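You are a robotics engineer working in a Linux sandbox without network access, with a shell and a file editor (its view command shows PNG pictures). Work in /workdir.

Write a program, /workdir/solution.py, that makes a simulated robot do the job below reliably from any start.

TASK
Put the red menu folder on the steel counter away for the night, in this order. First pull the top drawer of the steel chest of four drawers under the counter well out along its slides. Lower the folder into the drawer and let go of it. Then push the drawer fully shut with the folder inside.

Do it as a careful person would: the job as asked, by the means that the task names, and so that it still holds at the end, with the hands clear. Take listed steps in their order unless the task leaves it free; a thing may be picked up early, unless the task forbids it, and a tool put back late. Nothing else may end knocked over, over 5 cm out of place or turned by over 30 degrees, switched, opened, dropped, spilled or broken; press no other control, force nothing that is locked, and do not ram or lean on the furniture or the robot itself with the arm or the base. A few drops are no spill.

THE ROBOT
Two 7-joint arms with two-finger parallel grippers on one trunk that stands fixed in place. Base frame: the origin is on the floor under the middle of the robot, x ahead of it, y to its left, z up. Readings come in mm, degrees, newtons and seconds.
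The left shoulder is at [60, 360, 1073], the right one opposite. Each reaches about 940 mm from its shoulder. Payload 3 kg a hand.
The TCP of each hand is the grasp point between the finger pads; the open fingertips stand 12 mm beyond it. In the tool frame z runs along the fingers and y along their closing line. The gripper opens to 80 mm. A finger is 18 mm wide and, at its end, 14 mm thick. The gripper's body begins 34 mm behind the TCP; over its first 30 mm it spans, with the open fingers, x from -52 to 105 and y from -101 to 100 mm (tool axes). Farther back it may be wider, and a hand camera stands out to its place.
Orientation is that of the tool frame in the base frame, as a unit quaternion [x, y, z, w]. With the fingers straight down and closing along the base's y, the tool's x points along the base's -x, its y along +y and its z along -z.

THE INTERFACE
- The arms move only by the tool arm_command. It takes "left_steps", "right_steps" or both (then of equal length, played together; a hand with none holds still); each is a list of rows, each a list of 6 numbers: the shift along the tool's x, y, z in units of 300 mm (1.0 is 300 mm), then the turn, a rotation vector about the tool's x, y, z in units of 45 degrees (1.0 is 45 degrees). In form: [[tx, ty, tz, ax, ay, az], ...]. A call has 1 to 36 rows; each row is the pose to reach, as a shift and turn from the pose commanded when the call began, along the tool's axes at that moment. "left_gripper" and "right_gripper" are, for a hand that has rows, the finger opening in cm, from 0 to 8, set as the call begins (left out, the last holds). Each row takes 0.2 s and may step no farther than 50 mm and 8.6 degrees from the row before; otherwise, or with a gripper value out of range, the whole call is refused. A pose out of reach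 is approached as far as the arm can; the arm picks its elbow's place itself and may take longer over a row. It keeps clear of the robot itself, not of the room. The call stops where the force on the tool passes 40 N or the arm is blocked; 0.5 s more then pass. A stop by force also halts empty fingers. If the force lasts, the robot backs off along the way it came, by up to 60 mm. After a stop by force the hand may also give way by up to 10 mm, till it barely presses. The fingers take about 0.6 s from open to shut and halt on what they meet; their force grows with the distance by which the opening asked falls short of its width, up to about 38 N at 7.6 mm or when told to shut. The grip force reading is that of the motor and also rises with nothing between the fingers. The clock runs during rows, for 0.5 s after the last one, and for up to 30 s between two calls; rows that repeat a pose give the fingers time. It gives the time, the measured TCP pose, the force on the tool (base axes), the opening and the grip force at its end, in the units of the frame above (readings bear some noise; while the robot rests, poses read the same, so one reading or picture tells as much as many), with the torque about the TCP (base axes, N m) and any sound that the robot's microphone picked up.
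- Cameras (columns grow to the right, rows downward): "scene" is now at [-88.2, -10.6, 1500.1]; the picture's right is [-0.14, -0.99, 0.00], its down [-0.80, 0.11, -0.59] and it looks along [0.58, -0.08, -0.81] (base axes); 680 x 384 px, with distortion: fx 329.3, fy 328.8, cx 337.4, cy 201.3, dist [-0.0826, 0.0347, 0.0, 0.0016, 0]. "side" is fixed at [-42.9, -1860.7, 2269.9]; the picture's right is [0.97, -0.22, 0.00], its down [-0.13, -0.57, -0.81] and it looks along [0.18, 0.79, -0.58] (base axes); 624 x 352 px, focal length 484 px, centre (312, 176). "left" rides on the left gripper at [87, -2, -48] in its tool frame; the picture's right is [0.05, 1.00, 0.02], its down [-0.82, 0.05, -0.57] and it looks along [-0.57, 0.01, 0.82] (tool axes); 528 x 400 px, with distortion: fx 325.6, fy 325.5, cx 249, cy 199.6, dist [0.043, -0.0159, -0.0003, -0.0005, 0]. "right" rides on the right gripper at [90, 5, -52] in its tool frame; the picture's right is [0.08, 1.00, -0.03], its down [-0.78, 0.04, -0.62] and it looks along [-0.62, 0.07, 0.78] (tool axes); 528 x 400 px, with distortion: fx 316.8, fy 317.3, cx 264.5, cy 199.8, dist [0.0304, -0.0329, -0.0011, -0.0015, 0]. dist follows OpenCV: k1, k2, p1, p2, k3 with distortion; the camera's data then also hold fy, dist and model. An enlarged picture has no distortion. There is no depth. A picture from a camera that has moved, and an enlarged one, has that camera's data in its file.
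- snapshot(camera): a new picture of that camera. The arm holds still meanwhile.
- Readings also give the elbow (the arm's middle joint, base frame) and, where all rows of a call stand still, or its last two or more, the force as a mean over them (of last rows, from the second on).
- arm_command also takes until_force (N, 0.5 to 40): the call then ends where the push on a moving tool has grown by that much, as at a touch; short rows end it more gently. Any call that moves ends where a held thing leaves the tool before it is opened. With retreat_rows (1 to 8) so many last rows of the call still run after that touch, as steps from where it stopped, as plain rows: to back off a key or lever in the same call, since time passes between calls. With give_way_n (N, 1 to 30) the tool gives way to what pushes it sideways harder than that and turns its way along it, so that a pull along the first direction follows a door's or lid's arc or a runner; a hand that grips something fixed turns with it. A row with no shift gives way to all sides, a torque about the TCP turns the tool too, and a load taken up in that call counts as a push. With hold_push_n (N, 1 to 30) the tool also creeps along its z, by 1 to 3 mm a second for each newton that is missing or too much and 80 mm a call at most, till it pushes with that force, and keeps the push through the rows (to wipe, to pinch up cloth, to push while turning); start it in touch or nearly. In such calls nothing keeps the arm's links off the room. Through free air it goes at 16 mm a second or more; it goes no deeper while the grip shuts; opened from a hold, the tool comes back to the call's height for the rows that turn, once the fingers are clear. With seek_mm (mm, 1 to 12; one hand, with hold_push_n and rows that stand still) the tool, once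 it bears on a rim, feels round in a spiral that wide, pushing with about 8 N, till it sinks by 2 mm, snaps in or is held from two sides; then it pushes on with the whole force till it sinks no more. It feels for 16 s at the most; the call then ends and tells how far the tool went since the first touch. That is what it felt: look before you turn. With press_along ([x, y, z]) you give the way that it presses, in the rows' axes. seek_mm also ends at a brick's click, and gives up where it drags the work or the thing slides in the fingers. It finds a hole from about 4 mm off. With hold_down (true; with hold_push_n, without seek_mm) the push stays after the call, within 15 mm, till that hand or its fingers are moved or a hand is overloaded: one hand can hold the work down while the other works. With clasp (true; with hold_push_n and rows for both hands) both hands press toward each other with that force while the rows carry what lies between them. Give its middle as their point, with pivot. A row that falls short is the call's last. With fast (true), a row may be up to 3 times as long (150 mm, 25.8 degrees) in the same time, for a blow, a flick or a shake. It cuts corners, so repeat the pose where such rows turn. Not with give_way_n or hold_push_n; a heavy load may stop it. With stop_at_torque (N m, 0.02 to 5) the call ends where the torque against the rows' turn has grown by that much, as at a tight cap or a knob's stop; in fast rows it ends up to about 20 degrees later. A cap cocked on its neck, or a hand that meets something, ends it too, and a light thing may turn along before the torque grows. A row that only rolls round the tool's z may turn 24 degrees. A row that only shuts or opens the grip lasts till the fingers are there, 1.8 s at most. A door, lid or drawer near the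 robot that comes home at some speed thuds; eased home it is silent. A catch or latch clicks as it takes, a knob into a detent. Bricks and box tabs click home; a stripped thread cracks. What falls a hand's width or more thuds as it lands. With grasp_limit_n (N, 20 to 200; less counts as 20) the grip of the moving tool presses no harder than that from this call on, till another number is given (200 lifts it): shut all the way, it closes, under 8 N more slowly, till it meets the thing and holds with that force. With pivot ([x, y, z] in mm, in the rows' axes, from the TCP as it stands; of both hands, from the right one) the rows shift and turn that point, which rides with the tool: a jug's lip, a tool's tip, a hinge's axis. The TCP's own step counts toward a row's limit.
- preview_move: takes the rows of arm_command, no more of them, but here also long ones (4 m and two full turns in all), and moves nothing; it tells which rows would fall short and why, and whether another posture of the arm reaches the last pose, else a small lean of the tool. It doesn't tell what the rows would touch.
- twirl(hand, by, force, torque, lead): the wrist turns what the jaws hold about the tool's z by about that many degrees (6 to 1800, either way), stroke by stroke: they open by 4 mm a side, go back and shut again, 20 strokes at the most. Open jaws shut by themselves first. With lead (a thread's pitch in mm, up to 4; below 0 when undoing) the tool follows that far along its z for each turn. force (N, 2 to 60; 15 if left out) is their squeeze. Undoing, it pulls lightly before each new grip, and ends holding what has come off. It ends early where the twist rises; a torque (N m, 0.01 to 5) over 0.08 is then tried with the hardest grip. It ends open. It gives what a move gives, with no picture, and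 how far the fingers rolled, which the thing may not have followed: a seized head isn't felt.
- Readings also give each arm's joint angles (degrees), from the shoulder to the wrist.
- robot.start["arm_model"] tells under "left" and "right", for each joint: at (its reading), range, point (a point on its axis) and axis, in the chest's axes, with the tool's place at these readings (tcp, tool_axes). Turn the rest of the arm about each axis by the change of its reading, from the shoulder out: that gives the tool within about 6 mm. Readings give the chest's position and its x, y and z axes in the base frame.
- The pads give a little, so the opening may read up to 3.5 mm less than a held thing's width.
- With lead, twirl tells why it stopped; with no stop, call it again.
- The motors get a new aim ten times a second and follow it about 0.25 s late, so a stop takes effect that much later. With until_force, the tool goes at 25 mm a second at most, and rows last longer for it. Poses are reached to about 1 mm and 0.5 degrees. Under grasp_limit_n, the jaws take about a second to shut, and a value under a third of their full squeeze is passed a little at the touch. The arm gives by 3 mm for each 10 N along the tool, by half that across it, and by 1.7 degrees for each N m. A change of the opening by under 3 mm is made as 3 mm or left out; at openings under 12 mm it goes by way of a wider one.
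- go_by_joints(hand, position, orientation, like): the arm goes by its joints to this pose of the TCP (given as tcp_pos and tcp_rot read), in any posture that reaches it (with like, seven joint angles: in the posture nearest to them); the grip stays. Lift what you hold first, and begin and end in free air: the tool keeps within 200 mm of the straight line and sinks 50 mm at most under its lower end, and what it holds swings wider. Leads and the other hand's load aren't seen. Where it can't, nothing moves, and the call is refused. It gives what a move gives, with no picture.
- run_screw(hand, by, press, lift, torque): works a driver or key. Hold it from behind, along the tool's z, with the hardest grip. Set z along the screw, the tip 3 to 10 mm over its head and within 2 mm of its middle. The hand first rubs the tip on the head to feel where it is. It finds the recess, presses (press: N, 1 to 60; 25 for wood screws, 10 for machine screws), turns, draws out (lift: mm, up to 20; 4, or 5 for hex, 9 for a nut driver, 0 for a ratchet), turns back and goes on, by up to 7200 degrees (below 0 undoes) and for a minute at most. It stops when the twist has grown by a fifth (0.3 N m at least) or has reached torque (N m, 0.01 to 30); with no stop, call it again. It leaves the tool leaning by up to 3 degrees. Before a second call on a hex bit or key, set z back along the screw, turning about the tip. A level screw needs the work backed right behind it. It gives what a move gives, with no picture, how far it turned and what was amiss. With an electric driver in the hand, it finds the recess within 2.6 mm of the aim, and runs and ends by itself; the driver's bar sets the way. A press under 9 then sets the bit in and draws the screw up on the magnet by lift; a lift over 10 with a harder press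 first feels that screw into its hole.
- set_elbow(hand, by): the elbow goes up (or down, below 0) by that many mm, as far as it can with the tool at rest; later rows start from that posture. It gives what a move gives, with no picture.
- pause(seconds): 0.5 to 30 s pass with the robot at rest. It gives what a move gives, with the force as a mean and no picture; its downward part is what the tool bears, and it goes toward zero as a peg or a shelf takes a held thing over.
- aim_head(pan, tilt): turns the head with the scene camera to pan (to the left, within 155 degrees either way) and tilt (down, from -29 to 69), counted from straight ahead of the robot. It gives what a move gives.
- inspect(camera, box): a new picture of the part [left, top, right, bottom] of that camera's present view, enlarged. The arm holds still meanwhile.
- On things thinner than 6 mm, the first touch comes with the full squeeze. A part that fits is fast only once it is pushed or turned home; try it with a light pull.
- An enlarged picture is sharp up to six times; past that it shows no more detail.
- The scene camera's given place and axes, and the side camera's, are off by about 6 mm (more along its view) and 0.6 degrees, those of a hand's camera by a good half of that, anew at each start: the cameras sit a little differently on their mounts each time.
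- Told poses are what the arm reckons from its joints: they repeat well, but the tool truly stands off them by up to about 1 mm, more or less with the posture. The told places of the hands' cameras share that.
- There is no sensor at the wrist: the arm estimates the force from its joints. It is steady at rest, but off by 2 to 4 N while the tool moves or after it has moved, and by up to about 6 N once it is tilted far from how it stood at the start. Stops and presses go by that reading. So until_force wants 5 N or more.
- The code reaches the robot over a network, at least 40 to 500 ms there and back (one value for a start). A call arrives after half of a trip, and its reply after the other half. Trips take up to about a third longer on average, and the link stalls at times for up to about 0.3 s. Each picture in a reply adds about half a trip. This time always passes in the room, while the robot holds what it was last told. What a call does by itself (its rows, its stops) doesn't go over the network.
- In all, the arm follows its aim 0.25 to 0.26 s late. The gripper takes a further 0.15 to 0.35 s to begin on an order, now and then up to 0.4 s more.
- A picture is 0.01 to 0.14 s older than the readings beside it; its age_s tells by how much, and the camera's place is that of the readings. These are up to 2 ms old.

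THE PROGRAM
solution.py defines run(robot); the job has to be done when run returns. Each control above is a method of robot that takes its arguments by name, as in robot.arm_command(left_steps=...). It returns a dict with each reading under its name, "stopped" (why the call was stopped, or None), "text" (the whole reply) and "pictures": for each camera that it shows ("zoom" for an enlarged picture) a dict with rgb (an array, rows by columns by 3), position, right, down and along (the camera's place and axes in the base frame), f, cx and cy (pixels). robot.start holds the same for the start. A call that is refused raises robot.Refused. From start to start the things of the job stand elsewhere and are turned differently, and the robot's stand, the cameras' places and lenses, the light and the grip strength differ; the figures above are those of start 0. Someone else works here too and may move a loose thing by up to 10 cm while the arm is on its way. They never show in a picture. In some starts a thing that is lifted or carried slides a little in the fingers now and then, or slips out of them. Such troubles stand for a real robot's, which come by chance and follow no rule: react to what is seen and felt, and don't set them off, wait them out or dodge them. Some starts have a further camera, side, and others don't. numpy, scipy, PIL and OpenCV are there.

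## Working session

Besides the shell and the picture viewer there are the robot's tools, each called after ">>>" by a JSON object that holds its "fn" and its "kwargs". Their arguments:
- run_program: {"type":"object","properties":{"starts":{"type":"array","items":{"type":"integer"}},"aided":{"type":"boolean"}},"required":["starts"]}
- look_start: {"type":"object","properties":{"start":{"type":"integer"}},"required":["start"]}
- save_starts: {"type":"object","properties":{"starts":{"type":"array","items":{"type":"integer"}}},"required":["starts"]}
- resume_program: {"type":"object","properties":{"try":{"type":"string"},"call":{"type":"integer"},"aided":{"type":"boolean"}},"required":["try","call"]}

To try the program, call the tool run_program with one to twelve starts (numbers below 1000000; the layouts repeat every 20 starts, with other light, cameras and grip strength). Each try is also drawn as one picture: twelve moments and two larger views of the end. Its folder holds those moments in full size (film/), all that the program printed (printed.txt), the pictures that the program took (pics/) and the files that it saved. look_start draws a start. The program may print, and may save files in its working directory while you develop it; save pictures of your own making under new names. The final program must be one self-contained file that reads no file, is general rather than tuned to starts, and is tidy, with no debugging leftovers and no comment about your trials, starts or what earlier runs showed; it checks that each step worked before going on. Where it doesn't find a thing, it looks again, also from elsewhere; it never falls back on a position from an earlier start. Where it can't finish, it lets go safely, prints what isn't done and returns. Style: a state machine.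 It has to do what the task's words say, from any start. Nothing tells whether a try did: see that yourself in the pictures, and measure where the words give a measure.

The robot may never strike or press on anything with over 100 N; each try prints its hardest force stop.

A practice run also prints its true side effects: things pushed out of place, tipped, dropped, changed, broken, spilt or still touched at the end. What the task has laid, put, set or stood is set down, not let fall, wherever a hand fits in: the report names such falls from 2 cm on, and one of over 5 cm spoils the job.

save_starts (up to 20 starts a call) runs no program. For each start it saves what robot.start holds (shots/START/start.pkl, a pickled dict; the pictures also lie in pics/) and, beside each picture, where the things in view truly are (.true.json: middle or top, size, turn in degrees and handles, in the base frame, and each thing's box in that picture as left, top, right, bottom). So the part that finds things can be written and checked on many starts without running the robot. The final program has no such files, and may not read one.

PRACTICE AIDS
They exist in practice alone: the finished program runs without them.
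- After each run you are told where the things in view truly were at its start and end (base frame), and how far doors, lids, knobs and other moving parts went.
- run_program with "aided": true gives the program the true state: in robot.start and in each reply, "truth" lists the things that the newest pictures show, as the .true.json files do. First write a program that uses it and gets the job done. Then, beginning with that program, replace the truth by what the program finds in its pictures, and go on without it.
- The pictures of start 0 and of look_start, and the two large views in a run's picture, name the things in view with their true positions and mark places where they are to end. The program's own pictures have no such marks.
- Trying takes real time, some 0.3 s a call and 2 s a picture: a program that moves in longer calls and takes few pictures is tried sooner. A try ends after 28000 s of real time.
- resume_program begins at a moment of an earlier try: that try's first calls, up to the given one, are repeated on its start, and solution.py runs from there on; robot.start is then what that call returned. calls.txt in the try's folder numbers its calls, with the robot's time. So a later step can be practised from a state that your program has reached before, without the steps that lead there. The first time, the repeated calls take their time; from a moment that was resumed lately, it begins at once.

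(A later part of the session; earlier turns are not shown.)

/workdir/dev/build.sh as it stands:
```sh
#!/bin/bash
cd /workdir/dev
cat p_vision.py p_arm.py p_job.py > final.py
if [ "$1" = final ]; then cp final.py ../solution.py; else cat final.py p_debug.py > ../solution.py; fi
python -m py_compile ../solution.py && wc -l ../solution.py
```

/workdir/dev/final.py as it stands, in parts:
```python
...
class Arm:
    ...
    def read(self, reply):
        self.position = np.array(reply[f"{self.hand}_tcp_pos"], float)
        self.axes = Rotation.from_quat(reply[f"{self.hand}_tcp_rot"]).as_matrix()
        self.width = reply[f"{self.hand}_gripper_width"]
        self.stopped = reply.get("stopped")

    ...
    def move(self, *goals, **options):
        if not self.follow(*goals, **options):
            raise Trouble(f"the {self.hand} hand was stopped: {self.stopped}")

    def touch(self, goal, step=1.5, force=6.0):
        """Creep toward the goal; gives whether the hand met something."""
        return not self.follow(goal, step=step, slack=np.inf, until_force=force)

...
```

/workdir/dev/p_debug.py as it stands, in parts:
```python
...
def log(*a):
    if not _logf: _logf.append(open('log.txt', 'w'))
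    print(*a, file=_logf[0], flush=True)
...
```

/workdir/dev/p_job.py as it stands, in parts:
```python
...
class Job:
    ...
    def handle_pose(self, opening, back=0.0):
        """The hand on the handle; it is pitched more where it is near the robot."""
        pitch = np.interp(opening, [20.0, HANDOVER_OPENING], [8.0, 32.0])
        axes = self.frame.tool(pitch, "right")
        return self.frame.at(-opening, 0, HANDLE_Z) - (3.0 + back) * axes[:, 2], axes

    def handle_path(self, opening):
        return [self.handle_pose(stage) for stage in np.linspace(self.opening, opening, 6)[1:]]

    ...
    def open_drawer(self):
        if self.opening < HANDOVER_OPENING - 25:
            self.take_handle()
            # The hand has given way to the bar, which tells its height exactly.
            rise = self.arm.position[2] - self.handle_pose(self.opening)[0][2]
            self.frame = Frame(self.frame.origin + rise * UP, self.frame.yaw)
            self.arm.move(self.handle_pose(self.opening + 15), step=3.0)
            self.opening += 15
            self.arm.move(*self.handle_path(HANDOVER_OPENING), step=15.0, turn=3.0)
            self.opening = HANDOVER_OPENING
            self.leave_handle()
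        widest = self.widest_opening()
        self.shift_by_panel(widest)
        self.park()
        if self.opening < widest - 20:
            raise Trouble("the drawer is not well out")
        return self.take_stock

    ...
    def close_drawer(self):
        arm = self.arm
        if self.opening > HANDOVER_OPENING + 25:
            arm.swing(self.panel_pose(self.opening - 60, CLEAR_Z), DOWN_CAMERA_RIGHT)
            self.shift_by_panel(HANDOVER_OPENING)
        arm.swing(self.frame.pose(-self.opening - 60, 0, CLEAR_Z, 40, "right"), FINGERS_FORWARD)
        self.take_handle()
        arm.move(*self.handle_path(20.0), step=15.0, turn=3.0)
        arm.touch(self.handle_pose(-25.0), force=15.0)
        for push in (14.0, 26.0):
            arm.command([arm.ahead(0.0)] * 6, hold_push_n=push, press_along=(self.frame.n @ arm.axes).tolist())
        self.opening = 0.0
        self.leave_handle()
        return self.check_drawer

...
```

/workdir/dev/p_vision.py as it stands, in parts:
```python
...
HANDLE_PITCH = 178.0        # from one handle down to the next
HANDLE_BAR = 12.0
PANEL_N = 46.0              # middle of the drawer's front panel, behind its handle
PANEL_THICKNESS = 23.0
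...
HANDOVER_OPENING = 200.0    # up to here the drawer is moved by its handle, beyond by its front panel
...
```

View /workdir/runs/049_start130/film.png

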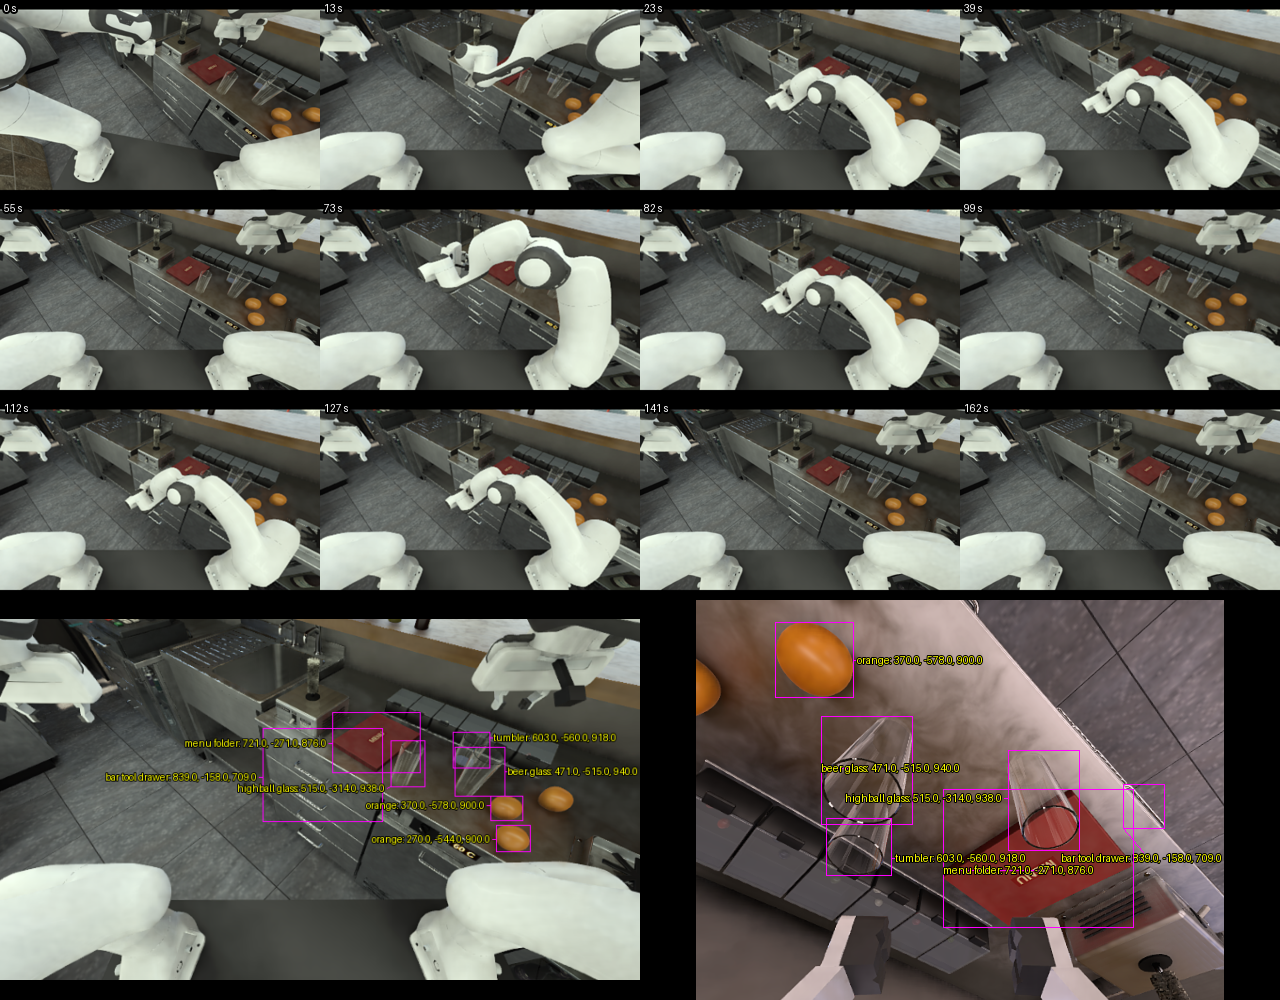

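```bash
cd /workdir; sed -n '/STATE measure_chest/,/STATE find_folder/p' runs/050_start130/log.txt | cut -c1-220; sed -n '/STATE lower_folder/,/STATE take_stock/p' runs/050_start130/log.txt | sed 's/q \[[^]]*\]//' | cut -c1-240; echo; echo; grep -h -A1 "give_way_n" runs/04[1468]_start*/log.txt runs/050*/log.txt | grep -B1 " R  6 " | grep -v "^--" | sed 's/q \[[^]]*\]//; s/{.*}//' | cut -c1-110 | paste - - | cut -c1-220
```

```text
STATE measure_chest
    5 go_by_joints   folder [ 213.7 -162.9   11.4] yaw -5 tilt 0 size [282.0, 208.0, 22.0] drawer 0.0
    6 t13 R  3 [ -77.2 -130.1  125.7] pitch 55 F [0.  0.  0.3] w 80.0 g 0.0 q [ -6  12  50 124 -53  59  28] {'right_gripper': 8.0}   
    7 snapshot {'camera': 'right'}  folder [ 213.7 -162.9   11.4] yaw -5 tilt 0 size [282.0, 208.0, 22.0] drawer 0.0
  => from above: own frame [  -2.    10.  -132.6] true frame [  -0.1    0.2 -137.2]
    8 t16 R 10 [-114.9  -45.4 -110.4] pitch 24 F [-1.   1.9 -0.3] w 80.0 g 0.0 q [ 34  66  28  79 -81  98  58]    
    9 snapshot {'camera': 'right'}  folder [ 213.7 -162.9   11.4] yaw -5 tilt 0 size [282.0, 208.0, 22.0] drawer 0.0
  => frame err [ 0.  -0.6 -1.3] yaw err -0.14 opening 1.2415603120527263
STATE open_drawer
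   10 t18 R  6 [ -38.7    0.2 -127.5] pitch 8 F [-0.6  1.  -1.7] w 46.0 g 0.2 q [ 39  72  16  73 -98  93  54] {'right_gripper': 4.6}   D0.0
   11 t20 R  4 [  -4.1   -0.7 -134. ] pitch 9 F [-2.   0.9 -1.2] w 46.0 g 0.0 q [ 37  73  14  72 -99  90  53] {'until_force': 15.0}   D0.0
   12 t22 R  3 [  -3.6   -0.8 -132. ] pitch 8 F [ 1.   2.9 -0.1] w 11.8 g 30.1 q [ 37  73  14  72 -99  90  53] {'give_way_n': 3.0, 'right_gripper': 0.0}   D0.1
   13 t24 R  6 [  -7.3   -0.6 -131.9] pitch 8 F [18.8  9.1 -2. ] w 11.8 g 29.8 q [ 37  73  14  72 -98  91  53]    D3.9
   14 t28 R 16 [-214.6   -0.9 -129.5] pitch 32 F [1.1 0.3 6.1] w 11.8 g 30.2 q [ 41  68  30  76 -84  89  53]    D211.2
  => frame err [ 0.  -0.6  0.2] yaw err -0.14 opening 16.241560312052727
STATE recover
   15 t30 R  3 [-214.6   -0.9 -129.5] pitch 32 F [ 1.3  1.4 -0.4] w 41.9 g 0.0 q [ 41  68  30  76 -84  89  53] {'right_gripper': 4.18}   | in tool [ 161. -346.  290.] tilt 0 foot 0 D211.2
   16 t32 R  6 [-260.8   -0.7 -101.8] pitch 32 F [-0.4  0.3 -0.2] w 41.9 g 0.1 q [ 44  67  31  74 -81  92  53]    | in tool [ 161. -349.  342.] tilt 0 foot 0 D211.2
   17 t35 R 11 [-200.5   -0.9  200.2] pitch 32 F [-2.   1.3  0.4] w 41.9 g 0.1 q [ 32  36  40  85 -73  99  34]    | in tool [161. -62. 451.] tilt 0 foot 0 D211.2
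   18 go_by_joints   folder [ 213.7 -162.9   11.4] yaw -5 tilt 0 size [282.0, 208.0, 22.0] drawer 211.2
STATE take_stock
   19 snapshot {'camera': 'scene'}  folder [ 213.7 -162.9   11.4] yaw -5 tilt 0 size [282.0, 208.0, 22.0] drawer 211.2
  => seen opening 214 believed 16
STATE open_drawer
   20 t42 R 20 [-168.     1.4  -24.8] pitch 90 F [-1.4  2.1  0.4] w 63.8 g 0.2 q [ 31  40  15  98 -14  44   4] {'right_gripper': 6.4}   D211.2
   21 t45 R  6 [-167.7   -0.3  -67.8] pitch 90 F [-2.2  1.  -0.5] w 63.8 g 0.2 q [ 32  44  14  97 -15  41   5] {'until_force': 12.0}   D211.2
   22 t47 R  3 [-167.9   -0.2  -67.5] pitch 90 F [-1.5  1.8 -0.3] w 23.0 g 30.2 q [ 32  44  14  97 -15  41   5] {'right_gripper': 0.0}   D213.4
   23 t50 R 13 [-354.8   -0.2  -67.7] pitch 90 F [0.3 1.3 0.1] w 23.0 g 29.8 q [ 47  46  15  93 -16  42  21]    D400.4
   24 t52 R  3 [-353.9    0.8  -67.8] pitch 90 F [-0.6  2.9 -1.7] w 64.4 g 0.0 q [ 47  46  15  93 -16  42  21] {'right_gripper': 6.4}   D400.2
   25 t54 R  9 [-182.7   -1.2  129.1] pitch 90 F [-0.2  0.2 -1.8] w 64.4 g 0.1 q [31 26 17 95 -8 60  2]    D400.2
   26 go_by_joints   folder [ 213.7 -162.9   11.4] yaw -5 tilt 0 size [282.0, 208.0, 22.0] drawer 400.2
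  => frame err [ 0.  -0.6  0.2] yaw err -0.14 opening 400.7929517618419
STATE take_stock
   27 snapshot {'camera': 'scene'}  folder [ 213.7 -162.9   11.4] yaw -5 tilt 0 size [282.0, 208.0, 22.0] drawer 400.2
  => seen opening 404 believed 401
STATE find_folder
STATE lower_folder
   48 t97 R 19 [-182.1  -42.4    8. ] pitch 50 F [-0.1  1.4 -1.9] w 21.8 g 29.6     | in tool [ -3.   2. 120.] tilt 51 foot -203 D398.2
   49 t98 R  3 [-184.   -41.    -1.6] pitch 48 F [-1.3  0.7  4.1] w 21.7 g 29.7  {'until_force': 10.0}   | in tool [ -3.  -1. 119.] tilt 48 foot -203 D391.4
STATE shorten_grip
   50 t100 R  3 [-183.8  -41.1   -1.3] pitch 48 F [-1.2  0.6  0.4] w 28.9 g 0.2  {'right_gripper': 2.87}   | in tool [ -3.   1. 120.] tilt 47 foot -203 D391.4
   51 t102 R  3 [-191.1  -41.1    3.8] pitch 50 F [-1.  -1.1 -2.4] w 28.9 g 0.3     | in tool [ -2.  -3. 128.] tilt 47 foot -203 D391.4
   52 snapshot {'camera': 'right'}  folder [-106.2  -39.   -91.6] yaw -0 tilt 47 size [282.0, 208.0, 22.0] drawer 391.4 opener [-186.  221.] -82
  => grip depth 10.695286578524955
   53 t103 R  3 [-196.1  -41.8   10.2] pitch 50 F [-1.9  0.8 -3.1] w 28.9 g 0.2     | in tool [ -3.  -3. 136.] tilt 47 foot -203 D391.4
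   54 snapshot {'camera': 'right'}  folder [-106.2  -39.   -91.6] yaw -0 tilt 47 size [282.0, 208.0, 22.0] drawer 391.4 opener [-186.  221.] -82
  => grip depth 2.878261580365824
   55 t104 R  3 [-196.3  -41.7   10.1] pitch 50 F [-2.4  0.8 -2.2] w 21.8 g 30.0  {'right_gripper': 0.0}   | in tool [ -3.  -5. 136.] tilt 48 foot -203 D391.3
STATE lay_folder
   56 t106 R  5 [-139.5  -41.8  -31.8] pitch 31 F [-1.1  1.2  0.2] w 0.0 g 23.0   row 5 (right hand): the held thing left the tool; the commanded pose is no  | in tool [ -5.  61. 205.] tilt 0 foot -203 D390.8
STATE recover
   57 t109 R  8 [-139.2  -41.5  200.3] pitch 31 F [-0.6 -0.5  0.7] w 0.0 g 23.6     | in tool [ -3. 261. 325.] tilt 0 foot -203 D390.8
   58 go_by_joints   folder [   3.7  -37.  -191.6] yaw 1 tilt 0 size [282.0, 208.0, 22.0] drawer 390.8
STATE take_stock


   12 t26 R  3 [  -4.7   -6.2 -132.1] pitch 8 F [-0.8 -1.   3.2] w 11.9 g 40.5     D0.1	   13 t29 R  6 [ -20.    -6.3 -132. ] pitch 8 F [3.1 2.9 2.6] w 11.9 g 39.7     D15.4
   12 t23 R  3 [ -38.1   -7.  -130.9] pitch 9 F [-2.3 -1.5  0.7] w 11.7 g 24.4     D30.9	   13 t25 R  6 [ -54.2   -7.2 -130.6] pitch 11 F [-1.  -3.3  2.7] w 11.7 g 24.9     D47.0
   12 t24 R  3 [ -61.3   -6.9 -131.4] pitch 14 F [ 0.1  1.8 -0.6] w 11.8 g 30.2     D60.1	   13 t26 R  6 [ -79.1   -7.  -131.5] pitch 15 F [1.  6.3 0. ] w 11.8 g 30.2     D77.8
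   12 t22 R  3 [ -50.7  -17.7 -130.7] pitch 12 F [-0.1 -4.1  4.1] w 11.8 g 31.3     D46.9	   13 t24 R  6 [ -65.6  -17.7 -130.8] pitch 13 F [ 0.8 -9.   3.6] w 11.8 g 31.1     D61.9
   12 t25 R  3 [ -74.5   -7.6 -135.1] pitch 16 F [-0.4  0.  -3.9] w 11.9 g 22.7     D75.9	   13 t27 R  6 [ -89.6   -7.5 -135.1] pitch 17 F [ 1.1 -2.  -3.7] w 11.9 g 22.6     D90.8
   12 t23 R  3 [ -31.4   -0.2 -126.6] pitch 9 F [ 4.1  3.9 -1.2] w 12.0 g 21.5     	   13 t25 R  6 [ -47.5   -0.3 -131.9] pitch 11 F [4.  5.5 0.3] w 12.0 g 21.1     
   12 t22 R  3 [  -2.9   -0.4 -133.7] pitch 8 F [-0.2  3.4 -1. ] w 11.8 g 35.1     	   13 t24 R  6 [ -15.8   -0.  -132.1] pitch 8 F [ 5.7  3.6 -3. ] w 11.8 g 35.3     
   12 t20 R  3 [  -2.7   -0.5 -131.4] pitch 8 F [-1.  -1.5  3.5] w 11.9 g 34.6     	   13 t22 R  6 [ -12.9   -0.4 -132.3] pitch 7 F [13.3  0.7 -0.8] w 11.9 g 34.7     
   12 t21 R  3 [ -56.1   -0.4 -134.2] pitch 13 F [-0.7  3.9 -5.6] w 11.8 g 29.0     	   13 t22 R  6 [ -70.8   -0.5 -132. ] pitch 14 F [-0.1  3.7 -5.8] w 11.8 g 28.9     
   12 t23 R  3 [ -35.4   -0.2 -130.7] pitch 10 F [1.6 2.  2.9] w 11.9 g 35.7     	   13 t25 R  6 [ -51.2   -0.5 -132. ] pitch 11 F [ 4.8 -0.7  4.4] w 11.9 g 36.2     
   12 t24 R  3 [-101.6   -0.1 -133.1] pitch 19 F [-0.9  0.2 -2.6] w 11.9 g 28.4     	   13 t27 R  6 [-116.9   -0.1 -131.7] pitch 20 F [ 0.9  1.4 -6.3] w 11.9 g 27.9     
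   12 t21 R  3 [ -65.4    1.  -132.5] pitch 14 F [-0.3  0.2 -2.7] w 11.7 g 25.6     	   13 t22 R  6 [ -81.2    0.5 -131.8] pitch 15 F [ 1.2  3.7 -2.2] w 11.7 g 25.9     
   12 t22 R  3 [ -40.8    0.2 -130.7] pitch 10 F [2.8 0.6 3.2] w 11.8 g 44.0     	   13 t24 R  6 [ -56.1    0.2 -131.7] pitch 12 F [ 3.1 -0.2  4.4] w 11.8 g 44.2     
   12 t22 R  3 [ -34.6   -5.7 -130.9] pitch 9 F [-0.7  1.2  1.4] w 11.6 g 38.1     D26.2	   13 t23 R  6 [ -50.9   -5.8 -130.7] pitch 11 F [0.3 3.3 1.4] w 11.6 g 37.8     D42.3
   12 t23 R  3 [ -37.9   -5.9 -131.1] pitch 9 F [-3.3 -2.1  2. ] w 11.7 g 24.4     D31.3	   13 t25 R  6 [ -53.    -5.8 -130.7] pitch 11 F [-0.7 -2.7  2.4] w 11.7 g 25.1     D46.5
   12 t21 R  3 [ -32.2   -1.1 -132.5] pitch 9 F [-2.9  0.4 -5.1] w 11.8 g 43.5     D30.2	   13 t23 R  6 [ -48.    -1.  -132.4] pitch 11 F [ 0.8 -1.8 -2.2] w 11.8 g 44.3     D46.2
   12 t20 R  3 [ -56.7   -1.6 -132. ] pitch 12 F [ 0.7  2.8 -0.6] w 11.8 g 25.1     D54.4	   13 t22 R  6 [ -72.    -1.5 -131.9] pitch 14 F [0.5 1.5 3.1] w 11.8 g 25.3     D69.5
   12 t27 R  3 [ -59.    -2.9 -130.5] pitch 13 F [ 0.5 -4.2  2.9] w 11.9 g 24.8     D55.5	   13 t29 R  6 [ -74.8   -2.8 -130.4] pitch 14 F [ 1.2 -4.7  3.1] w 11.9 g 25.2     D71.2
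   12 t22 R  3 [  -4.    -5.9 -132.9] pitch 8 F [-0.2  1.2 -2.5] w 11.9 g 22.2     D0.0	   13 t23 R  6 [ -15.2   -5.6 -132.7] pitch 8 F [13.   5.2 -5.5] w 11.9 g 21.9     D10.9
   12 t23 R  3 [ -28.6   -1.  -131.7] pitch 9 F [-3.5  2.7 -4.3] w 11.8 g 30.9     D26.7	   13 t25 R  6 [ -43.6   -1.  -131.7] pitch 11 F [-0.7  1.7 -6.1] w 11.8 g 31.2     D42.0
   12 t22 R  3 [  -3.6   -0.8 -132. ] pitch 8 F [ 1.   2.9 -0.1] w 11.8 g 30.1     D0.1	   13 t24 R  6 [  -7.3   -0.6 -131.9] pitch 8 F [18.8  9.1 -2. ] w 11.8 g 29.8     D3.9
```

```bash
cd /workdir; for s in 130 134; do sed -n '/STATE close_drawer/,/STATE check_drawer/p' runs/050_start$s/log.txt | sed 's/q \[[^]]*\]//' | cut -c1-220 | tail -9; done; echo; echo "largest forces at the end of any call:"; python - <<'E'
import re,glob,collections
import numpy as np
best=collections.defaultdict(list)
for f in glob.glob('runs/04[14568]_*/log.txt')+glob.glob('runs/050*/log.txt'):
    st=''
    for l in open(f):
        if l.startswith('STATE'): st=l.split()[1]; continue
        m=re.search(r'F \[([^\]]*)\]',l)
        if m: best[st].append((round(float(np.linalg.norm([float(x) for x in m.group(1).split()])),1),f.split('/')[1],l.split()[0]))
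for k,v in best.items(): print(k,sorted(v,reverse=True)[:4])
E
```

```text
   69 t134 R  4 [-202.     0.5 -131. ] pitch 32 F [-2.9 -0.2  0.1] w 46.0 g 0.0  {'until_force': 15.0}   D199.1
   70 t136 R  3 [-202.     0.4 -130.2] pitch 32 F [-3.2  0.4  2.1] w 11.8 g 30.1  {'give_way_n': 3.0, 'right_gripper': 0.0}   D199.5
   71 t140 R 15 [ -22.7    0.1 -132.1] pitch 8 F [-1.6  6.5 -2.1] w 11.8 g 30.6     D20.9
   72 t142 R 30 [  -3.     0.2 -132.1] pitch 8 F [ 9.2  8.9 -1.1] w 11.8 g 29.9  {'until_force': 15.0} row 6 (right hand): the force on the tool changed by as much as was asked; ['heard: thud'] D1.3
   73 t144 R  6 [  -1.8    0.2 -132. ] pitch 8 F [-14.3   3.2   0.1] w 11.8 g 30.2  {'hold_push_n': 14.0}   D-0.0
   74 t146 R  6 [  -1.7    0.2 -132. ] pitch 8 F [-27.   -4.2   3.6] w 11.8 g 30.2  {'hold_push_n': 26.0}   D-0.0
   75 t148 R  3 [  -1.7    0.2 -132. ] pitch 8 F [-1.3  0.2 -1.3] w 45.8 g 0.0  {'right_gripper': 4.6}   D-0.0
   76 t150 R  9 [-75.4  -1.4 -30.8] pitch 40 F [ 0.7  1.3 -0.5] w 45.8 g 0.0     D-0.0
STATE check_drawer
   70 t135 R  4 [-197.6   -6.  -130.6] pitch 32 F [2.7 0.2 2.1] w 45.8 g 0.2  {'until_force': 15.0}   D195.4
   71 t136 R  3 [-197.3   -6.2 -130.6] pitch 32 F [ 3.4 -0.1  2.9] w 11.8 g 31.9  {'give_way_n': 3.0, 'right_gripper': 0.0}   D195.4
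   72 t140 R 15 [ -18.3   -6.4 -132.4] pitch 8 F [ 4.5 -3.6  1.5] w 11.8 g 31.8     D17.5
   73 t144 R 30 [  -0.6   -6.3 -132.2] pitch 8 F [ 1.2 -5.5  2.9] w 11.8 g 32.4  {'until_force': 15.0} row 20 (right hand): the force on the tool changed by as much as was asked  D-0.0
   74 t146 R  6 [  -0.6   -6.3 -132.2] pitch 8 F [-14.2 -11.7   6.5] w 11.8 g 31.9  {'hold_push_n': 14.0}   D-0.0
   75 t148 R  6 [  -0.4   -6.2 -132.3] pitch 8 F [-26.6 -14.4   9.2] w 11.8 g 31.8  {'hold_push_n': 26.0}   D-0.0
   76 t150 R  3 [  -0.4   -6.2 -132.3] pitch 8 F [ 3.8 -0.6  2.4] w 45.8 g 0.0  {'right_gripper': 4.6}   D-0.0
   77 t153 R  9 [-69.7  -4.2 -29.2] pitch 40 F [2.4 0.8 0.4] w 45.8 g 0.1     D-0.0
STATE check_drawer

largest forces at the end of any call:
clear_view [(4.7, '048_start112', '1'), (4.4, '044_start105', '2'), (3.8, '044_start109', '2'), (3.5, '044_start110', '1')]
measure_chest [(5.8, '045_start6', '8'), (5.8, '044_start106', '8'), (5.2, '041_start19', '6'), (4.9, '044_start100', '8')]
open_drawer [(21.0, '050_start130', '13'), (20.4, '044_start108', '13'), (18.2, '045_start2', '13'), (17.1, '046_start2', '13')]
find_folder [(4.1, '041_start14', '35'), (3.9, '041_start19', '26'), (3.8, '044_start100', '26'), (3.7, '041_start8', '35')]
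slide_folder [(20.0, '046_start2', '49'), (18.5, '046_start5', '32'), (15.2, '041_start19', '32'), (13.0, '050_start134', '33')]
take_folder [(6.7, '045_start6', '41'), (6.5, '045_start6', '44'), (6.5, '044_start100', '43'), (6.5, '044_start100', '40')]
lower_folder [(6.9, '048_start120', '47'), (6.4, '048_start117', '48'), (6.2, '048_start120', '53'), (6.1, '048_start120', '55')]
shorten_grip [(5.1, '044_start100', '50'), (4.7, '044_start100', '52'), (4.7, '041_start14', '48'), (4.5, '044_start106', '48')]
lay_folder [(6.8, '044_start100', '53'), (6.0, '044_start100', '54'), (6.0, '041_start14', '53'), (5.9, '044_start107', '53')]
release_folder [(6.2, '044_start100', '55'), (5.3, '044_start106', '56'), (5.2, '044_start105', '55'), (4.5, '050_start134', '56')]
close_drawer [(33.6, '044_start101', '73'), (32.7, '041_start1', '62'), (31.6, '050_start134', '75'), (31.3, '046_start3', '93')]
check_drawer [(4.4, '044_start109', '78'), (3.7, '041_start19', '76'), (3.7, '041_start18', '76'), (3.6, '041_start19', '78')]
recover [(12.5, '046_start2', '65'), (5.8, '041_start14', '75'), (5.3, '041_start14', '74'), (5.1, '041_start14', '96')]
search_drawer [(2.3, '046_start5', '60'), (2.2, '046_start9', '72'), (2.1, '046_start9', '120'), (2.1, '046_start9', '104')]
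give_up [(1.8, '046_start9', '170')]
```

```bash
cd /workdir/dev && python - <<'E'
s=open('p_job.py').read()
old='''            self.arm.move(self.handle_pose(self.opening + 15), step=3.0)
            self.opening += 15
            self.arm.move(*self.handle_path(HANDOVER_OPENING), step=15.0, turn=3.0)
'''
new='''            # The pull begins slowly, as the arm gives until the catch lets go.
            creep = [self.handle_pose(self.opening + way) for way in np.arange(3.0, CATCH_REACH, 3.0)]
            self.opening += CATCH_REACH
            self.arm.move(*creep, *self.handle_path(HANDOVER_OPENING), step=15.0, turn=3.0)
'''
assert old in s; s=s.replace(old,new)
old='''        arm.move(*self.handle_path(20.0), step=15.0, turn=3.0)
        arm.touch(self.handle_pose(-25.0), force=15.0)
'''
new='''        arm.move(*self.handle_path(min(self.opening, CATCH_REACH)), step=15.0, turn=3.0)
        arm.touch(self.handle_pose(-20.0), force=15.0)
'''
assert old in s; s=s.replace(old,new)
open('p_job.py','w').write(s)
s=open('p_vision.py').read()
old='HANDLE_BAR = 12.0\n'
s=s.replace(old,old+'CATCH_REACH = 30.0          # within this opening, a catch draws the drawer shut\n')
open('p_vision.py','w').write(s)
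E
./build.sh
```

```text
999 ../solution.py
```

>>> {"fn": "run_program", "kwargs": {"starts": [130,138,141,142,148,150,154,155,170,149], "aided": true}}

```text
start 130: the program ran to its end; ended at 163 s after 80 calls; force stops 0; side effects: none; picture: runs/051_start130/film.png
truly, at the start (base frame, mm): bar tool drawer middle [839.0, -158.0, 709.0], slid to 0.0 (shut 0.0, open 484.0); menu folder middle [721.0, -271.0, 876.0], turned -47.0 degrees; highball glass middle [515.0, -314.0, 938.0], turned 154.0 degrees; beer glass middle [471.0, -515.0, 940.0], turned 142.0 degrees; tumbler middle [603.0, -560.0, 918.0], turned 84.0 degrees; vinegar bottle middle [950.0, -406.0, 1216.0], turned 28.0 degrees; polisher's switch middle [794.0, 57.0, 908.0], turned to -0.0 degrees (shut 0.0, open 50.0); polishing brush middle [888.0, -27.0, 1039.0], turned to 0.0 degrees (shut 0.0, open 360.0); lid of the cherry well middle [865.0, -491.0, 928.0], turned to -0.0 degrees (shut 0.0, open 95.0); glasswasher power switch middle [447.0, -314.0, 772.0], turned to 50.0 degrees (shut 0.0, open 50.0); lid of the onion well middle [799.0, -565.0, 928.0], turned to -0.0 degrees (shut 0.0, open 95.0); lid of the olive well middle [932.0, -416.0, 928.0], turned to -0.0 degrees (shut 0.0, open 95.0); olive middle [917.0, -423.0, 880.0], turned 92.0 degrees; olive oil bottle middle [1031.0, -331.0, 1216.0], turned 28.0 degrees; lid of the caper berry well middle [732.0, -639.0, 928.0], turned to -0.0 degrees (shut 0.0, open 95.0); cherry middle [891.0, -504.0, 880.0], turned -60.0 degrees
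truly, at the end (base frame, mm): bar tool drawer middle [839.0, -158.0, 709.0], slid to 0.0 (shut 0.0, open 484.0); menu folder middle [935.0, -300.0, 673.0], turned -42.0 degrees; beer glass middle [471.0, -515.0, 940.0], turned 142.0 degrees; highball glass middle [515.0, -314.0, 938.0], turned 154.0 degrees; orange middle [370.0, -578.0, 900.0], turned 99.0 degrees; orange middle [270.0, -544.0, 900.0], turned 3.0 degrees; tumbler middle [603.0, -560.0, 918.0], turned 84.0 degrees
truly, parts that move: bar tool drawer slides from 0 (shut) to 484 (open) mm: 0 at the start, 0 to 399.3 on the way, 0 at the end; polisher's switch turns from 0 (shut) to 50 (open) degrees: -0 at the start, -0 to -0 on the way, -0 at the end; polishing brush turns from 0 (shut) to 360 (open) degrees: 0 at the start, 0 to 0 on the way, 0 at the end; lid of the cherry well turns from 0 (shut) to 95 (open) degrees: -0 at the start, -0 to -0 on the way, -0 at the end; glasswasher power switch turns from 0 (shut) to 50 (open) degrees: 50 at the start, 50 to 50 on the way, 50 at the end; lid of the onion well turns from 0 (shut) to 95 (open) degrees: -0 at the start, -0 to -0 on the way, -0 at the end; lid of the olive well turns from 0 (shut) to 95 (open) degrees: -0 at the start, -0 to -0 on the way, -0 at the end; lid of the caper berry well turns from 0 (shut) to 95 (open) degrees: -0 at the start, -0 to -0 on the way, -0 at the end

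start 138: the program ran to its end; ended at 179 s after 80 calls; force stops 0; side effects: none; picture: runs/051_start138/film.png
truly, at the start (base frame, mm): bar tool drawer middle [913.0, 3.0, 702.0], slid to 0.0 (shut 0.0, open 484.0); menu folder middle [842.0, -96.0, 868.0], turned 1.0 degrees; polishing brush middle [860.0, 133.0, 1032.0], turned to 0.0 degrees (shut 0.0, open 360.0); polisher's switch middle [734.0, 131.0, 901.0], turned to -0.0 degrees (shut 0.0, open 50.0); highball glass middle [796.0, -410.0, 930.0], turned -168.0 degrees; beer glass middle [778.0, -528.0, 933.0], turned 101.0 degrees; glasswasher power switch middle [731.0, -377.0, 765.0], turned to 50.0 degrees (shut 0.0, open 50.0); glasswasher programme dial middle [738.0, -477.0, 758.0], turned to -0.0 degrees (shut 0.0, open 90.0); orange middle [765.0, -632.0, 892.0], turned 136.0 degrees; tumbler middle [941.0, -393.0, 910.0], turned 103.0 degrees
truly, at the end (base frame, mm): bar tool drawer middle [913.0, 3.0, 702.0], slid to 0.0 (shut 0.0, open 484.0); menu folder middle [1080.0, -36.0, 666.0], turned 1.0 degrees
truly, parts that move: bar tool drawer slides from 0 (shut) to 484 (open) mm: 0 at the start, 0 to 397.2 on the way, 0 at the end; polishing brush turns from 0 (shut) to 360 (open) degrees: 0 at the start, 0 to 0 on the way, 0 at the end; polisher's switch turns from 0 (shut) to 50 (open) degrees: -0 at the start, -0 to -0 on the way, -0 at the end; glasswasher power switch turns from 0 (shut) to 50 (open) degrees: 50 at the start, 50 to 50 on the way, 50 at the end; glasswasher programme dial turns from 0 (shut) to 90 (open) degrees: -0 at the start, -0 to -0 on the way, -0 at the end; coaster drawer slides from 0 (shut) to 484 (open) mm: 0 at the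 start, 0 to 0 on the way, 0 at the end; cloth drawer slides from 0 (shut) to 484 (open) mm: 0 at the start, 0 to 0 on the way, 0 at the end; lid of the olive well turns from 0 (shut) to 95 (open) degrees: -0 at the start, -0 to -0 on the way, -0 at the end

start 141: the program ran to its end; ended at 192 s after 96 calls; force stops 0; side effects: none; picture: runs/051_start141/film.png
truly, at the start (base frame, mm): bar tool drawer middle [961.0, 168.0, 713.0], slid to 0.0 (shut 0.0, open 484.0); menu folder middle [870.0, 60.0, 879.0], turned 4.0 degrees; highball glass middle [863.0, -174.0, 941.0], turned -129.0 degrees; polisher's switch middle [775.0, 284.0, 911.0], turned to -0.0 degrees (shut 0.0, open 50.0); beer glass middle [858.0, -372.0, 944.0], turned 118.0 degrees; polishing brush middle [900.0, 294.0, 1043.0], turned to 0.0 degrees (shut 0.0, open 360.0); tumbler middle [931.0, -275.0, 921.0], turned 115.0 degrees; glasswasher power switch middle [804.0, -223.0, 776.0], turned to 50.0 degrees (shut 0.0, open 50.0); glasswasher programme dial middle [817.0, -322.0, 769.0], turned to -0.0 degrees (shut 0.0, open 90.0)
truly, at the end (base frame, mm): bar tool drawer middle [961.0, 168.0, 713.0], slid to 0.0 (shut 0.0, open 484.0); menu folder middle [1143.0, 139.0, 676.0], turned 4.0 degrees
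truly, parts that move: bar tool drawer slides from 0 (shut) to 484 (open) mm: 0 at the start, 0 to 399.8 on the way, 0 at the end; polisher's switch turns from 0 (shut) to 50 (open) degrees: -0 at the start, -0 to -0 on the way, -0 at the end; polishing brush turns from 0 (shut) to 360 (open) degrees: 0 at the start, 0 to 0 on the way, 0 at the end; glasswasher power switch turns from 0 (shut) to 50 (open) degrees: 50 at the start, 50 to 50 on the way, 50 at the end; glasswasher programme dial turns from 0 (shut) to 90 (open) degrees: -0 at the start, -0 to -0 on the way, -0 at the end; coaster drawer slides from 0 (shut) to 484 (open) mm: 0 at the start, 0 to 0 on the way, 0 at the end; cloth drawer slides from 0 (shut) to 484 (open) mm: 0 at the start, 0 to 0 on the way, 0 at the end; lid of the olive well turns from 0 (shut) to 95 (open) degrees: -0 at the start, -0 to -0 on the way, -0 at the end
Setback in close_drawer: the right hand was stopped: stopped in row 3 (right hand): the force on the tool changed by as much as was asked; the commanded pose now lies on the row's line, as far along as the tool got

start 142: the program ran to its end; ended at 209 s after 88 calls; force stops 2, the hardest at 40 N; side effects: none; picture: runs/051_start142/film.png
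truly, at the start (base frame, mm): bar tool drawer middle [886.0, -46.0, 708.0], slid to 0.0 (shut 0.0, open 484.0); menu folder middle [859.0, -192.0, 874.0], turned -18.0 degrees; polisher's switch middle [707.0, 80.0, 906.0], turned to -0.0 degrees (shut 0.0, open 50.0); polishing brush middle [832.0, 83.0, 1037.0], turned to 0.0 degrees (shut 0.0, open 360.0)
truly, at the end (base frame, mm): bar tool drawer middle [886.0, -46.0, 708.0], slid to 0.0 (shut 0.0, open 484.0); menu folder middle [1014.0, -89.0, 671.0], turned 1.0 degrees
truly, parts that move: bar tool drawer slides from 0 (shut) to 484 (open) mm: 0 at the start, 0 to 393.7 on the way, 0 at the end; polisher's switch turns from 0 (shut) to 50 (open) degrees: -0 at the start, -0 to -0 on the way, -0 at the end; polishing brush turns from 0 (shut) to 360 (open) degrees: 0 at the start, 0 to 0 on the way, 0 at the end; glasswasher power switch turns from 0 (shut) to 50 (open) degrees: 50 at the start, 50 to 50 on the way, 50 at the end; glasswasher programme dial turns from 0 (shut) to 90 (open) degrees: -0 at the start, -0 to -0 on the way, -0 at the end; coaster drawer slides from 0 (shut) to 484 (open) mm: 0 at the start, 0 to 0 on the way, 0 at the end; cloth drawer slides from 0 (shut) to 484 (open) mm: 0 at the start, 0 to 0 on the way, 0 at the end; lid of the olive well turns from 0 (shut) to 95 (open) degrees: -0 at the start, -0 to -0 on the way, -0 at the end

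start 148: the program ran to its end; ended at 161 s after 80 calls; force stops 0; side effects: none; picture: runs/051_start148/film.png
truly, at the start (base frame, mm): bar tool drawer middle [890.0, 22.0, 699.0], slid to 0.0 (shut 0.0, open 484.0); menu folder middle [793.0, -77.0, 865.0], turned 1.0 degrees; polisher's switch middle [711.0, 149.0, 897.0], turned to -0.0 degrees (shut 0.0, open 50.0); highball glass middle [753.0, -333.0, 927.0], turned -168.0 degrees; polishing brush middle [836.0, 151.0, 1028.0], turned to 0.0 degrees (shut 0.0, open 360.0); beer glass middle [729.0, -524.0, 930.0], turned 96.0 degrees; glasswasher power switch middle [710.0, -359.0, 762.0], turned to 50.0 degrees (shut 0.0, open 50.0); tumbler middle [877.0, -339.0, 907.0], turned 128.0 degrees; glasswasher programme dial middle [717.0, -459.0, 755.0], turned to 0.0 degrees (shut 0.0, open 90.0)
truly, at the end (base frame, mm): bar tool drawer middle [890.0, 22.0, 699.0], slid to -0.0 (shut 0.0, open 484.0); menu folder middle [1053.0, -12.0, 662.0], turned 1.0 degrees
truly, parts that move: bar tool drawer slides from 0 (shut) to 484 (open) mm: 0 at the start, 0 to 396.5 on the way, -0 at the end; polisher's switch turns from 0 (shut) to 50 (open) degrees: -0 at the start, -0 to -0 on the way, -0 at the end; polishing brush turns from 0 (shut) to 360 (open) degrees: 0 at the start, 0 to 0 on the way, 0 at the end; glasswasher power switch turns from 0 (shut) to 50 (open) degrees: 50 at the start, 50 to 50 on the way, 50 at the end; glasswasher programme dial turns from 0 (shut) to 90 (open) degrees: 0 at the start, 0 to 0 on the way, 0 at the end; coaster drawer slides from 0 (shut) to 484 (open) mm: 0 at the start, 0 to 0 on the way, 0 at the end; cloth drawer slides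 from 0 (shut) to 484 (open) mm: 0 at the start, 0 to 0 on the way, 0 at the end; lid of the olive well turns from 0 (shut) to 95 (open) degrees: -0 at the start, -0 to -0 on the way, -0 at the end

start 150: the program ran to its end; ended at 157 s after 80 calls; force stops 0; side effects: none; picture: runs/051_start150/film.png
truly, at the start (base frame, mm): bar tool drawer middle [839.0, -158.0, 709.0], slid to 0.0 (shut 0.0, open 484.0); menu folder middle [721.0, -271.0, 876.0], turned -47.0 degrees; highball glass middle [515.0, -314.0, 938.0], turned 154.0 degrees; beer glass middle [470.0, -515.0, 940.0], turned 142.0 degrees; polishing brush middle [888.0, -27.0, 1039.0], turned to 0.0 degrees (shut 0.0, open 360.0); tumbler middle [603.0, -560.0, 918.0], turned 84.0 degrees; polisher's switch middle [794.0, 57.0, 908.0], turned to -0.0 degrees (shut 0.0, open 50.0); glasswasher programme dial middle [384.0, -392.0, 765.0], turned to -0.0 degrees (shut 0.0, open 90.0); lid of the cherry well middle [865.0, -491.0, 928.0], turned to -0.0 degrees (shut 0.0, open 95.0)
truly, at the end (base frame, mm): bar tool drawer middle [839.0, -158.0, 709.0], slid to 0.0 (shut 0.0, open 484.0); menu folder middle [931.0, -306.0, 673.0], turned -42.0 degrees; beer glass middle [470.0, -515.0, 940.0], turned 142.0 degrees; highball glass middle [515.0, -314.0, 938.0], turned 154.0 degrees; orange middle [370.0, -578.0, 900.0], turned 99.0 degrees; orange middle [269.0, -544.0, 900.0], turned 3.0 degrees; tumbler middle [603.0, -560.0, 918.0], turned 84.0 degrees
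truly, parts that move: bar tool drawer slides from 0 (shut) to 484 (open) mm: 0 at the start, 0 to 398.1 on the way, 0 at the end; polishing brush turns from 0 (shut) to 360 (open) degrees: 0 at the start, 0 to 0 on the way, 0 at the end; polisher's switch turns from 0 (shut) to 50 (open) degrees: -0 at the start, -0 to -0 on the way, -0 at the end; glasswasher programme dial turns from 0 (shut) to 90 (open) degrees: -0 at the start, -0 to -0 on the way, -0 at the end; lid of the cherry well turns from 0 (shut) to 95 (open) degrees: -0 at the start, -0 to -0 on the way, -0 at the end; coaster drawer slides from 0 (shut) to 484 (open) mm: 0 at the start, 0 to 0 on the way, 0 at the end; cloth drawer slides from 0 (shut) to 484 (open) mm: 0 at the start, 0 to 0 on the way, 0 at the end; lid of the olive well turns from 0 (shut) to 95 (open) degrees: -0 at the start, -0 to -0 on the way, -0 at the end

start 154: the program ran to its end; ended at 202 s after 80 calls; force stops 0; side effects: none; picture: runs/051_start154/film.png
truly, at the start (base frame, mm): bar tool drawer middle [844.0, -200.0, 702.0], slid to 0.0 (shut 0.0, open 484.0); menu folder middle [717.0, -320.0, 868.0], turned -29.0 degrees; highball glass middle [506.0, -405.0, 930.0], turned -168.0 degrees; tumbler middle [567.0, -510.0, 911.0], turned 164.0 degrees; beer glass middle [327.0, -489.0, 933.0], turned 70.0 degrees; polishing brush middle [898.0, -71.0, 1032.0], turned to 0.0 degrees (shut 0.0, open 360.0); vinegar bottle middle [945.0, -452.0, 1209.0], turned 26.0 degrees; polisher's switch middle [808.0, 17.0, 901.0], turned to -0.0 degrees (shut 0.0, open 50.0); lid of the cherry well middle [857.0, -533.0, 920.0], turned to -0.0 degrees (shut 0.0, open 95.0); glasswasher programme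 dial middle [381.0, -416.0, 758.0], turned to -0.0 degrees (shut 0.0, open 90.0); lid of the onion well middle [788.0, -605.0, 920.0], turned to -0.0 degrees (shut 0.0, open 95.0)
truly, at the end (base frame, mm): bar tool drawer middle [844.0, -200.0, 702.0], slid to -0.0 (shut 0.0, open 484.0); menu folder middle [940.0, -344.0, 666.0], turned -44.0 degrees; beer glass middle [327.0, -489.0, 933.0], turned 70.0 degrees; highball glass middle [506.0, -405.0, 930.0], turned -168.0 degrees; tumbler middle [567.0, -510.0, 911.0], turned 164.0 degrees; orange middle [261.0, -587.0, 893.0], turned 23.0 degrees; orange middle [385.0, -664.0, 893.0], turned 116.0 degrees
truly, parts that move: bar tool drawer slides from 0 (shut) to 484 (open) mm: 0 at the start, 0 to 399.1 on the way, -0 at the end; polishing brush turns from 0 (shut) to 360 (open) degrees: 0 at the start, 0 to 0 on the way, 0 at the end; polisher's switch turns from 0 (shut) to 50 (open) degrees: -0 at the start, -0 to -0 on the way, -0 at the end; lid of the cherry well turns from 0 (shut) to 95 (open) degrees: -0 at the start, -0 to -0 on the way, -0 at the end; glasswasher programme dial turns from 0 (shut) to 90 (open) degrees: -0 at the start, -0 to -0 on the way, -0 at the end; lid of the onion well turns from 0 (shut) to 95 (open) degrees: -0 at the start, -0 to -0 on the way, -0 at the end; glasswasher power switch turns from 0 (shut) to 50 (open) degrees: 50 at the start, 50 to 50 on the way, 50 at the end; coaster drawer slides from 0 (shut) to 484 (open) mm: 0 at the start, 0 to 0 on the way, 0 at the end

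start 155: the program ran to its end; ended at 190 s after 89 calls; force stops 0; side effects: none; picture: runs/051_start155/film.png
truly, at the start (base frame, mm): bar tool drawer middle [992.0, -11.0, 701.0], slid to 0.0 (shut 0.0, open 484.0); menu folder middle [895.0, -156.0, 868.0], turned -19.0 degrees; polisher's switch middle [827.0, 134.0, 900.0], turned to -0.0 degrees (shut 0.0, open 50.0); highball glass middle [891.0, -327.0, 930.0], turned -143.0 degrees; glasswasher power switch middle [773.0, -371.0, 764.0], turned to 50.0 degrees (shut 0.0, open 50.0); polishing brush middle [952.0, 123.0, 1031.0], turned to 0.0 degrees (shut 0.0, open 360.0); glasswasher programme dial middle [769.0, -471.0, 757.0], turned to -0.0 degrees (shut 0.0, open 90.0)
truly, at the end (base frame, mm): bar tool drawer middle [992.0, -11.0, 701.0], slid to -0.0 (shut 0.0, open 484.0); menu folder middle [1157.0, -72.0, 665.0], turned -5.0 degrees
truly, parts that move: bar tool drawer slides from 0 (shut) to 484 (open) mm: 0 at the start, 0 to 400.7 on the way, -0 at the end; polisher's switch turns from 0 (shut) to 50 (open) degrees: -0 at the start, -0 to -0 on the way, -0 at the end; glasswasher power switch turns from 0 (shut) to 50 (open) degrees: 50 at the start, 50 to 50 on the way, 50 at the end; polishing brush turns from 0 (shut) to 360 (open) degrees: 0 at the start, 0 to 0 on the way, 0 at the end; glasswasher programme dial turns from 0 (shut) to 90 (open) degrees: -0 at the start, -0 to -0 on the way, -0 at the end; coaster drawer slides from 0 (shut) to 484 (open) mm: 0 at the start, 0 to 0 on the way, 0 at the end; cloth drawer slides from 0 (shut) to 484 (open) mm: 0 at the start, 0 to 0 on the way, 0 at the end; lid of the olive well turns from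 0 (shut) to 95 (open) degrees: -0 at the start, -0 to -0 on the way, -0 at the end

start 170: the program ran to its end; ended at 183 s after 78 calls; force stops 0; side effects: none; picture: runs/051_start170/film.png
truly, at the start (base frame, mm): bar tool drawer middle [839.0, -158.0, 709.0], slid to 0.0 (shut 0.0, open 484.0); menu folder middle [721.0, -271.0, 876.0], turned -47.0 degrees; highball glass middle [515.0, -314.0, 938.0], turned 154.0 degrees; polishing brush middle [888.0, -27.0, 1039.0], turned to 0.0 degrees (shut 0.0, open 360.0); polisher's switch middle [794.0, 57.0, 908.0], turned to -0.0 degrees (shut 0.0, open 50.0); vinegar bottle middle [950.0, -406.0, 1216.0], turned 28.0 degrees; beer glass middle [470.0, -515.0, 940.0], turned 142.0 degrees; lid of the olive well middle [932.0, -417.0, 928.0], turned to -0.0 degrees (shut 0.0, open 95.0); glasswasher power switch middle [447.0, -314.0, 772.0], turned to 50.0 degrees (shut 0.0, open 50.0); olive middle [925.0, -387.0, 880.0], turned -177.0 degrees; lid of the cherry well middle [865.0, -491.0, 928.0], turned to -0.0 degrees (shut 0.0, open 95.0); cherry middle [861.0, -460.0, 880.0], turned 63.0 degrees; tumbler middle [603.0, -560.0, 918.0], turned 84.0 degrees; olive middle [917.0, -424.0, 880.0], turned 92.0 degrees
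truly, at the end (base frame, mm): bar tool drawer middle [839.0, -158.0, 709.0], slid to -0.0 (shut 0.0, open 484.0); menu folder middle [948.0, -322.0, 673.0], turned -41.0 degrees; beer glass middle [470.0, -515.0, 940.0], turned 142.0 degrees; highball glass middle [515.0, -314.0, 938.0], turned 154.0 degrees; orange middle [370.0, -578.0, 900.0], turned 99.0 degrees; orange middle [269.0, -544.0, 900.0], turned 3.0 degrees; tumbler middle [603.0, -560.0, 918.0], turned 84.0 degrees
truly, parts that move: bar tool drawer slides from 0 (shut) to 484 (open) mm: 0 at the start, 0 to 401.5 on the way, -0 at the end; polishing brush turns from 0 (shut) to 360 (open) degrees: 0 at the start, 0 to 0 on the way, 0 at the end; polisher's switch turns from 0 (shut) to 50 (open) degrees: -0 at the start, -0 to -0 on the way, -0 at the end; lid of the olive well turns from 0 (shut) to 95 (open) degrees: -0 at the start, -0 to -0 on the way, -0 at the end; glasswasher power switch turns from 0 (shut) to 50 (open) degrees: 50 at the start, 50 to 50 on the way, 50 at the end; lid of the cherry well turns from 0 (shut) to 95 (open) degrees: -0 at the start, -0 to -0 on the way, -0 at the end; glasswasher programme dial turns from 0 (shut) to 90 (open) degrees: -0 at the start, -0 to -0 on the way, -0 at the end; coaster drawer slides from 0 (shut) to 484 (open) mm: 0 at the start, 0 to 0 on the way, 0 at the end
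Setback in lay_folder: the folder has slipped out
Not done as asked: the folder slipped into the drawer before it was laid down.

start 149: the program ran to its end; ended at 163 s after 80 calls; force stops 0; side effects: none; picture: runs/051_start149/film.png
truly, at the start (base frame, mm): bar tool drawer middle [758.0, -123.0, 702.0], slid to 61.3 (shut 0.0, open 484.0); menu folder middle [701.0, -254.0, 869.0], turned 152.0 degrees; highball glass middle [469.0, -293.0, 931.0], turned -130.0 degrees; polishing brush middle [854.0, -35.0, 1032.0], turned to 0.0 degrees (shut 0.0, open 360.0); tumbler middle [547.0, -430.0, 911.0], turned 95.0 degrees; polisher's switch middle [763.0, 51.0, 901.0], turned to -0.0 degrees (shut 0.0, open 50.0); beer glass middle [374.0, -427.0, 933.0], turned 65.0 degrees; vinegar bottle middle [909.0, -415.0, 1209.0], turned 27.0 degrees; olive oil bottle middle [992.0, -342.0, 1209.0], turned 27.0 degrees; glasswasher power switch middle [408.0, -313.0, 765.0], turned to 50.0 degrees (shut 0.0, open 50.0)
truly, at the end (base frame, mm): bar tool drawer middle [803.0, -165.0, 702.0], slid to 0.0 (shut 0.0, open 484.0); menu folder middle [871.0, -301.0, 666.0], turned 137.0 degrees; beer glass middle [374.0, -427.0, 933.0], turned 65.0 degrees; highball glass middle [469.0, -293.0, 931.0], turned -130.0 degrees; tumbler middle [547.0, -430.0, 911.0], turned 95.0 degrees; orange middle [271.0, -538.0, 893.0], turned 93.0 degrees; orange middle [348.0, -603.0, 893.0], turned 91.0 degrees
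truly, parts that move: bar tool drawer slides from 0 (shut) to 484 (open) mm: 61.3 at the start, -0 to 358.3 on the way, 0 at the end; polishing brush turns from 0 (shut) to 360 (open) degrees: 0 at the start, 0 to 0 on the way, 0 at the end; polisher's switch turns from 0 (shut) to 50 (open) degrees: -0 at the start, -0 to -0 on the way, -0 at the end; glasswasher power switch turns from 0 (shut) to 50 (open) degrees: 50 at the start, 50 to 50 on the way, 50 at the end; glasswasher programme dial turns from 0 (shut) to 90 (open) degrees: -0 at the start, -0 to -0 on the way, -0 at the end; coaster drawer slides from 0 (shut) to 484 (open) mm: 0 at the start, 0 to 0 on the way, 0 at the end; lid of the olive well turns from 0 (shut) to 95 (open) degrees: -0 at the start, -0 to -0 on the way, -0 at the end; lid of the cherry well turns from 0 (shut) to 95 (open) degrees: -0 at the start, -0 to -0 on the way, -0 at the end
```

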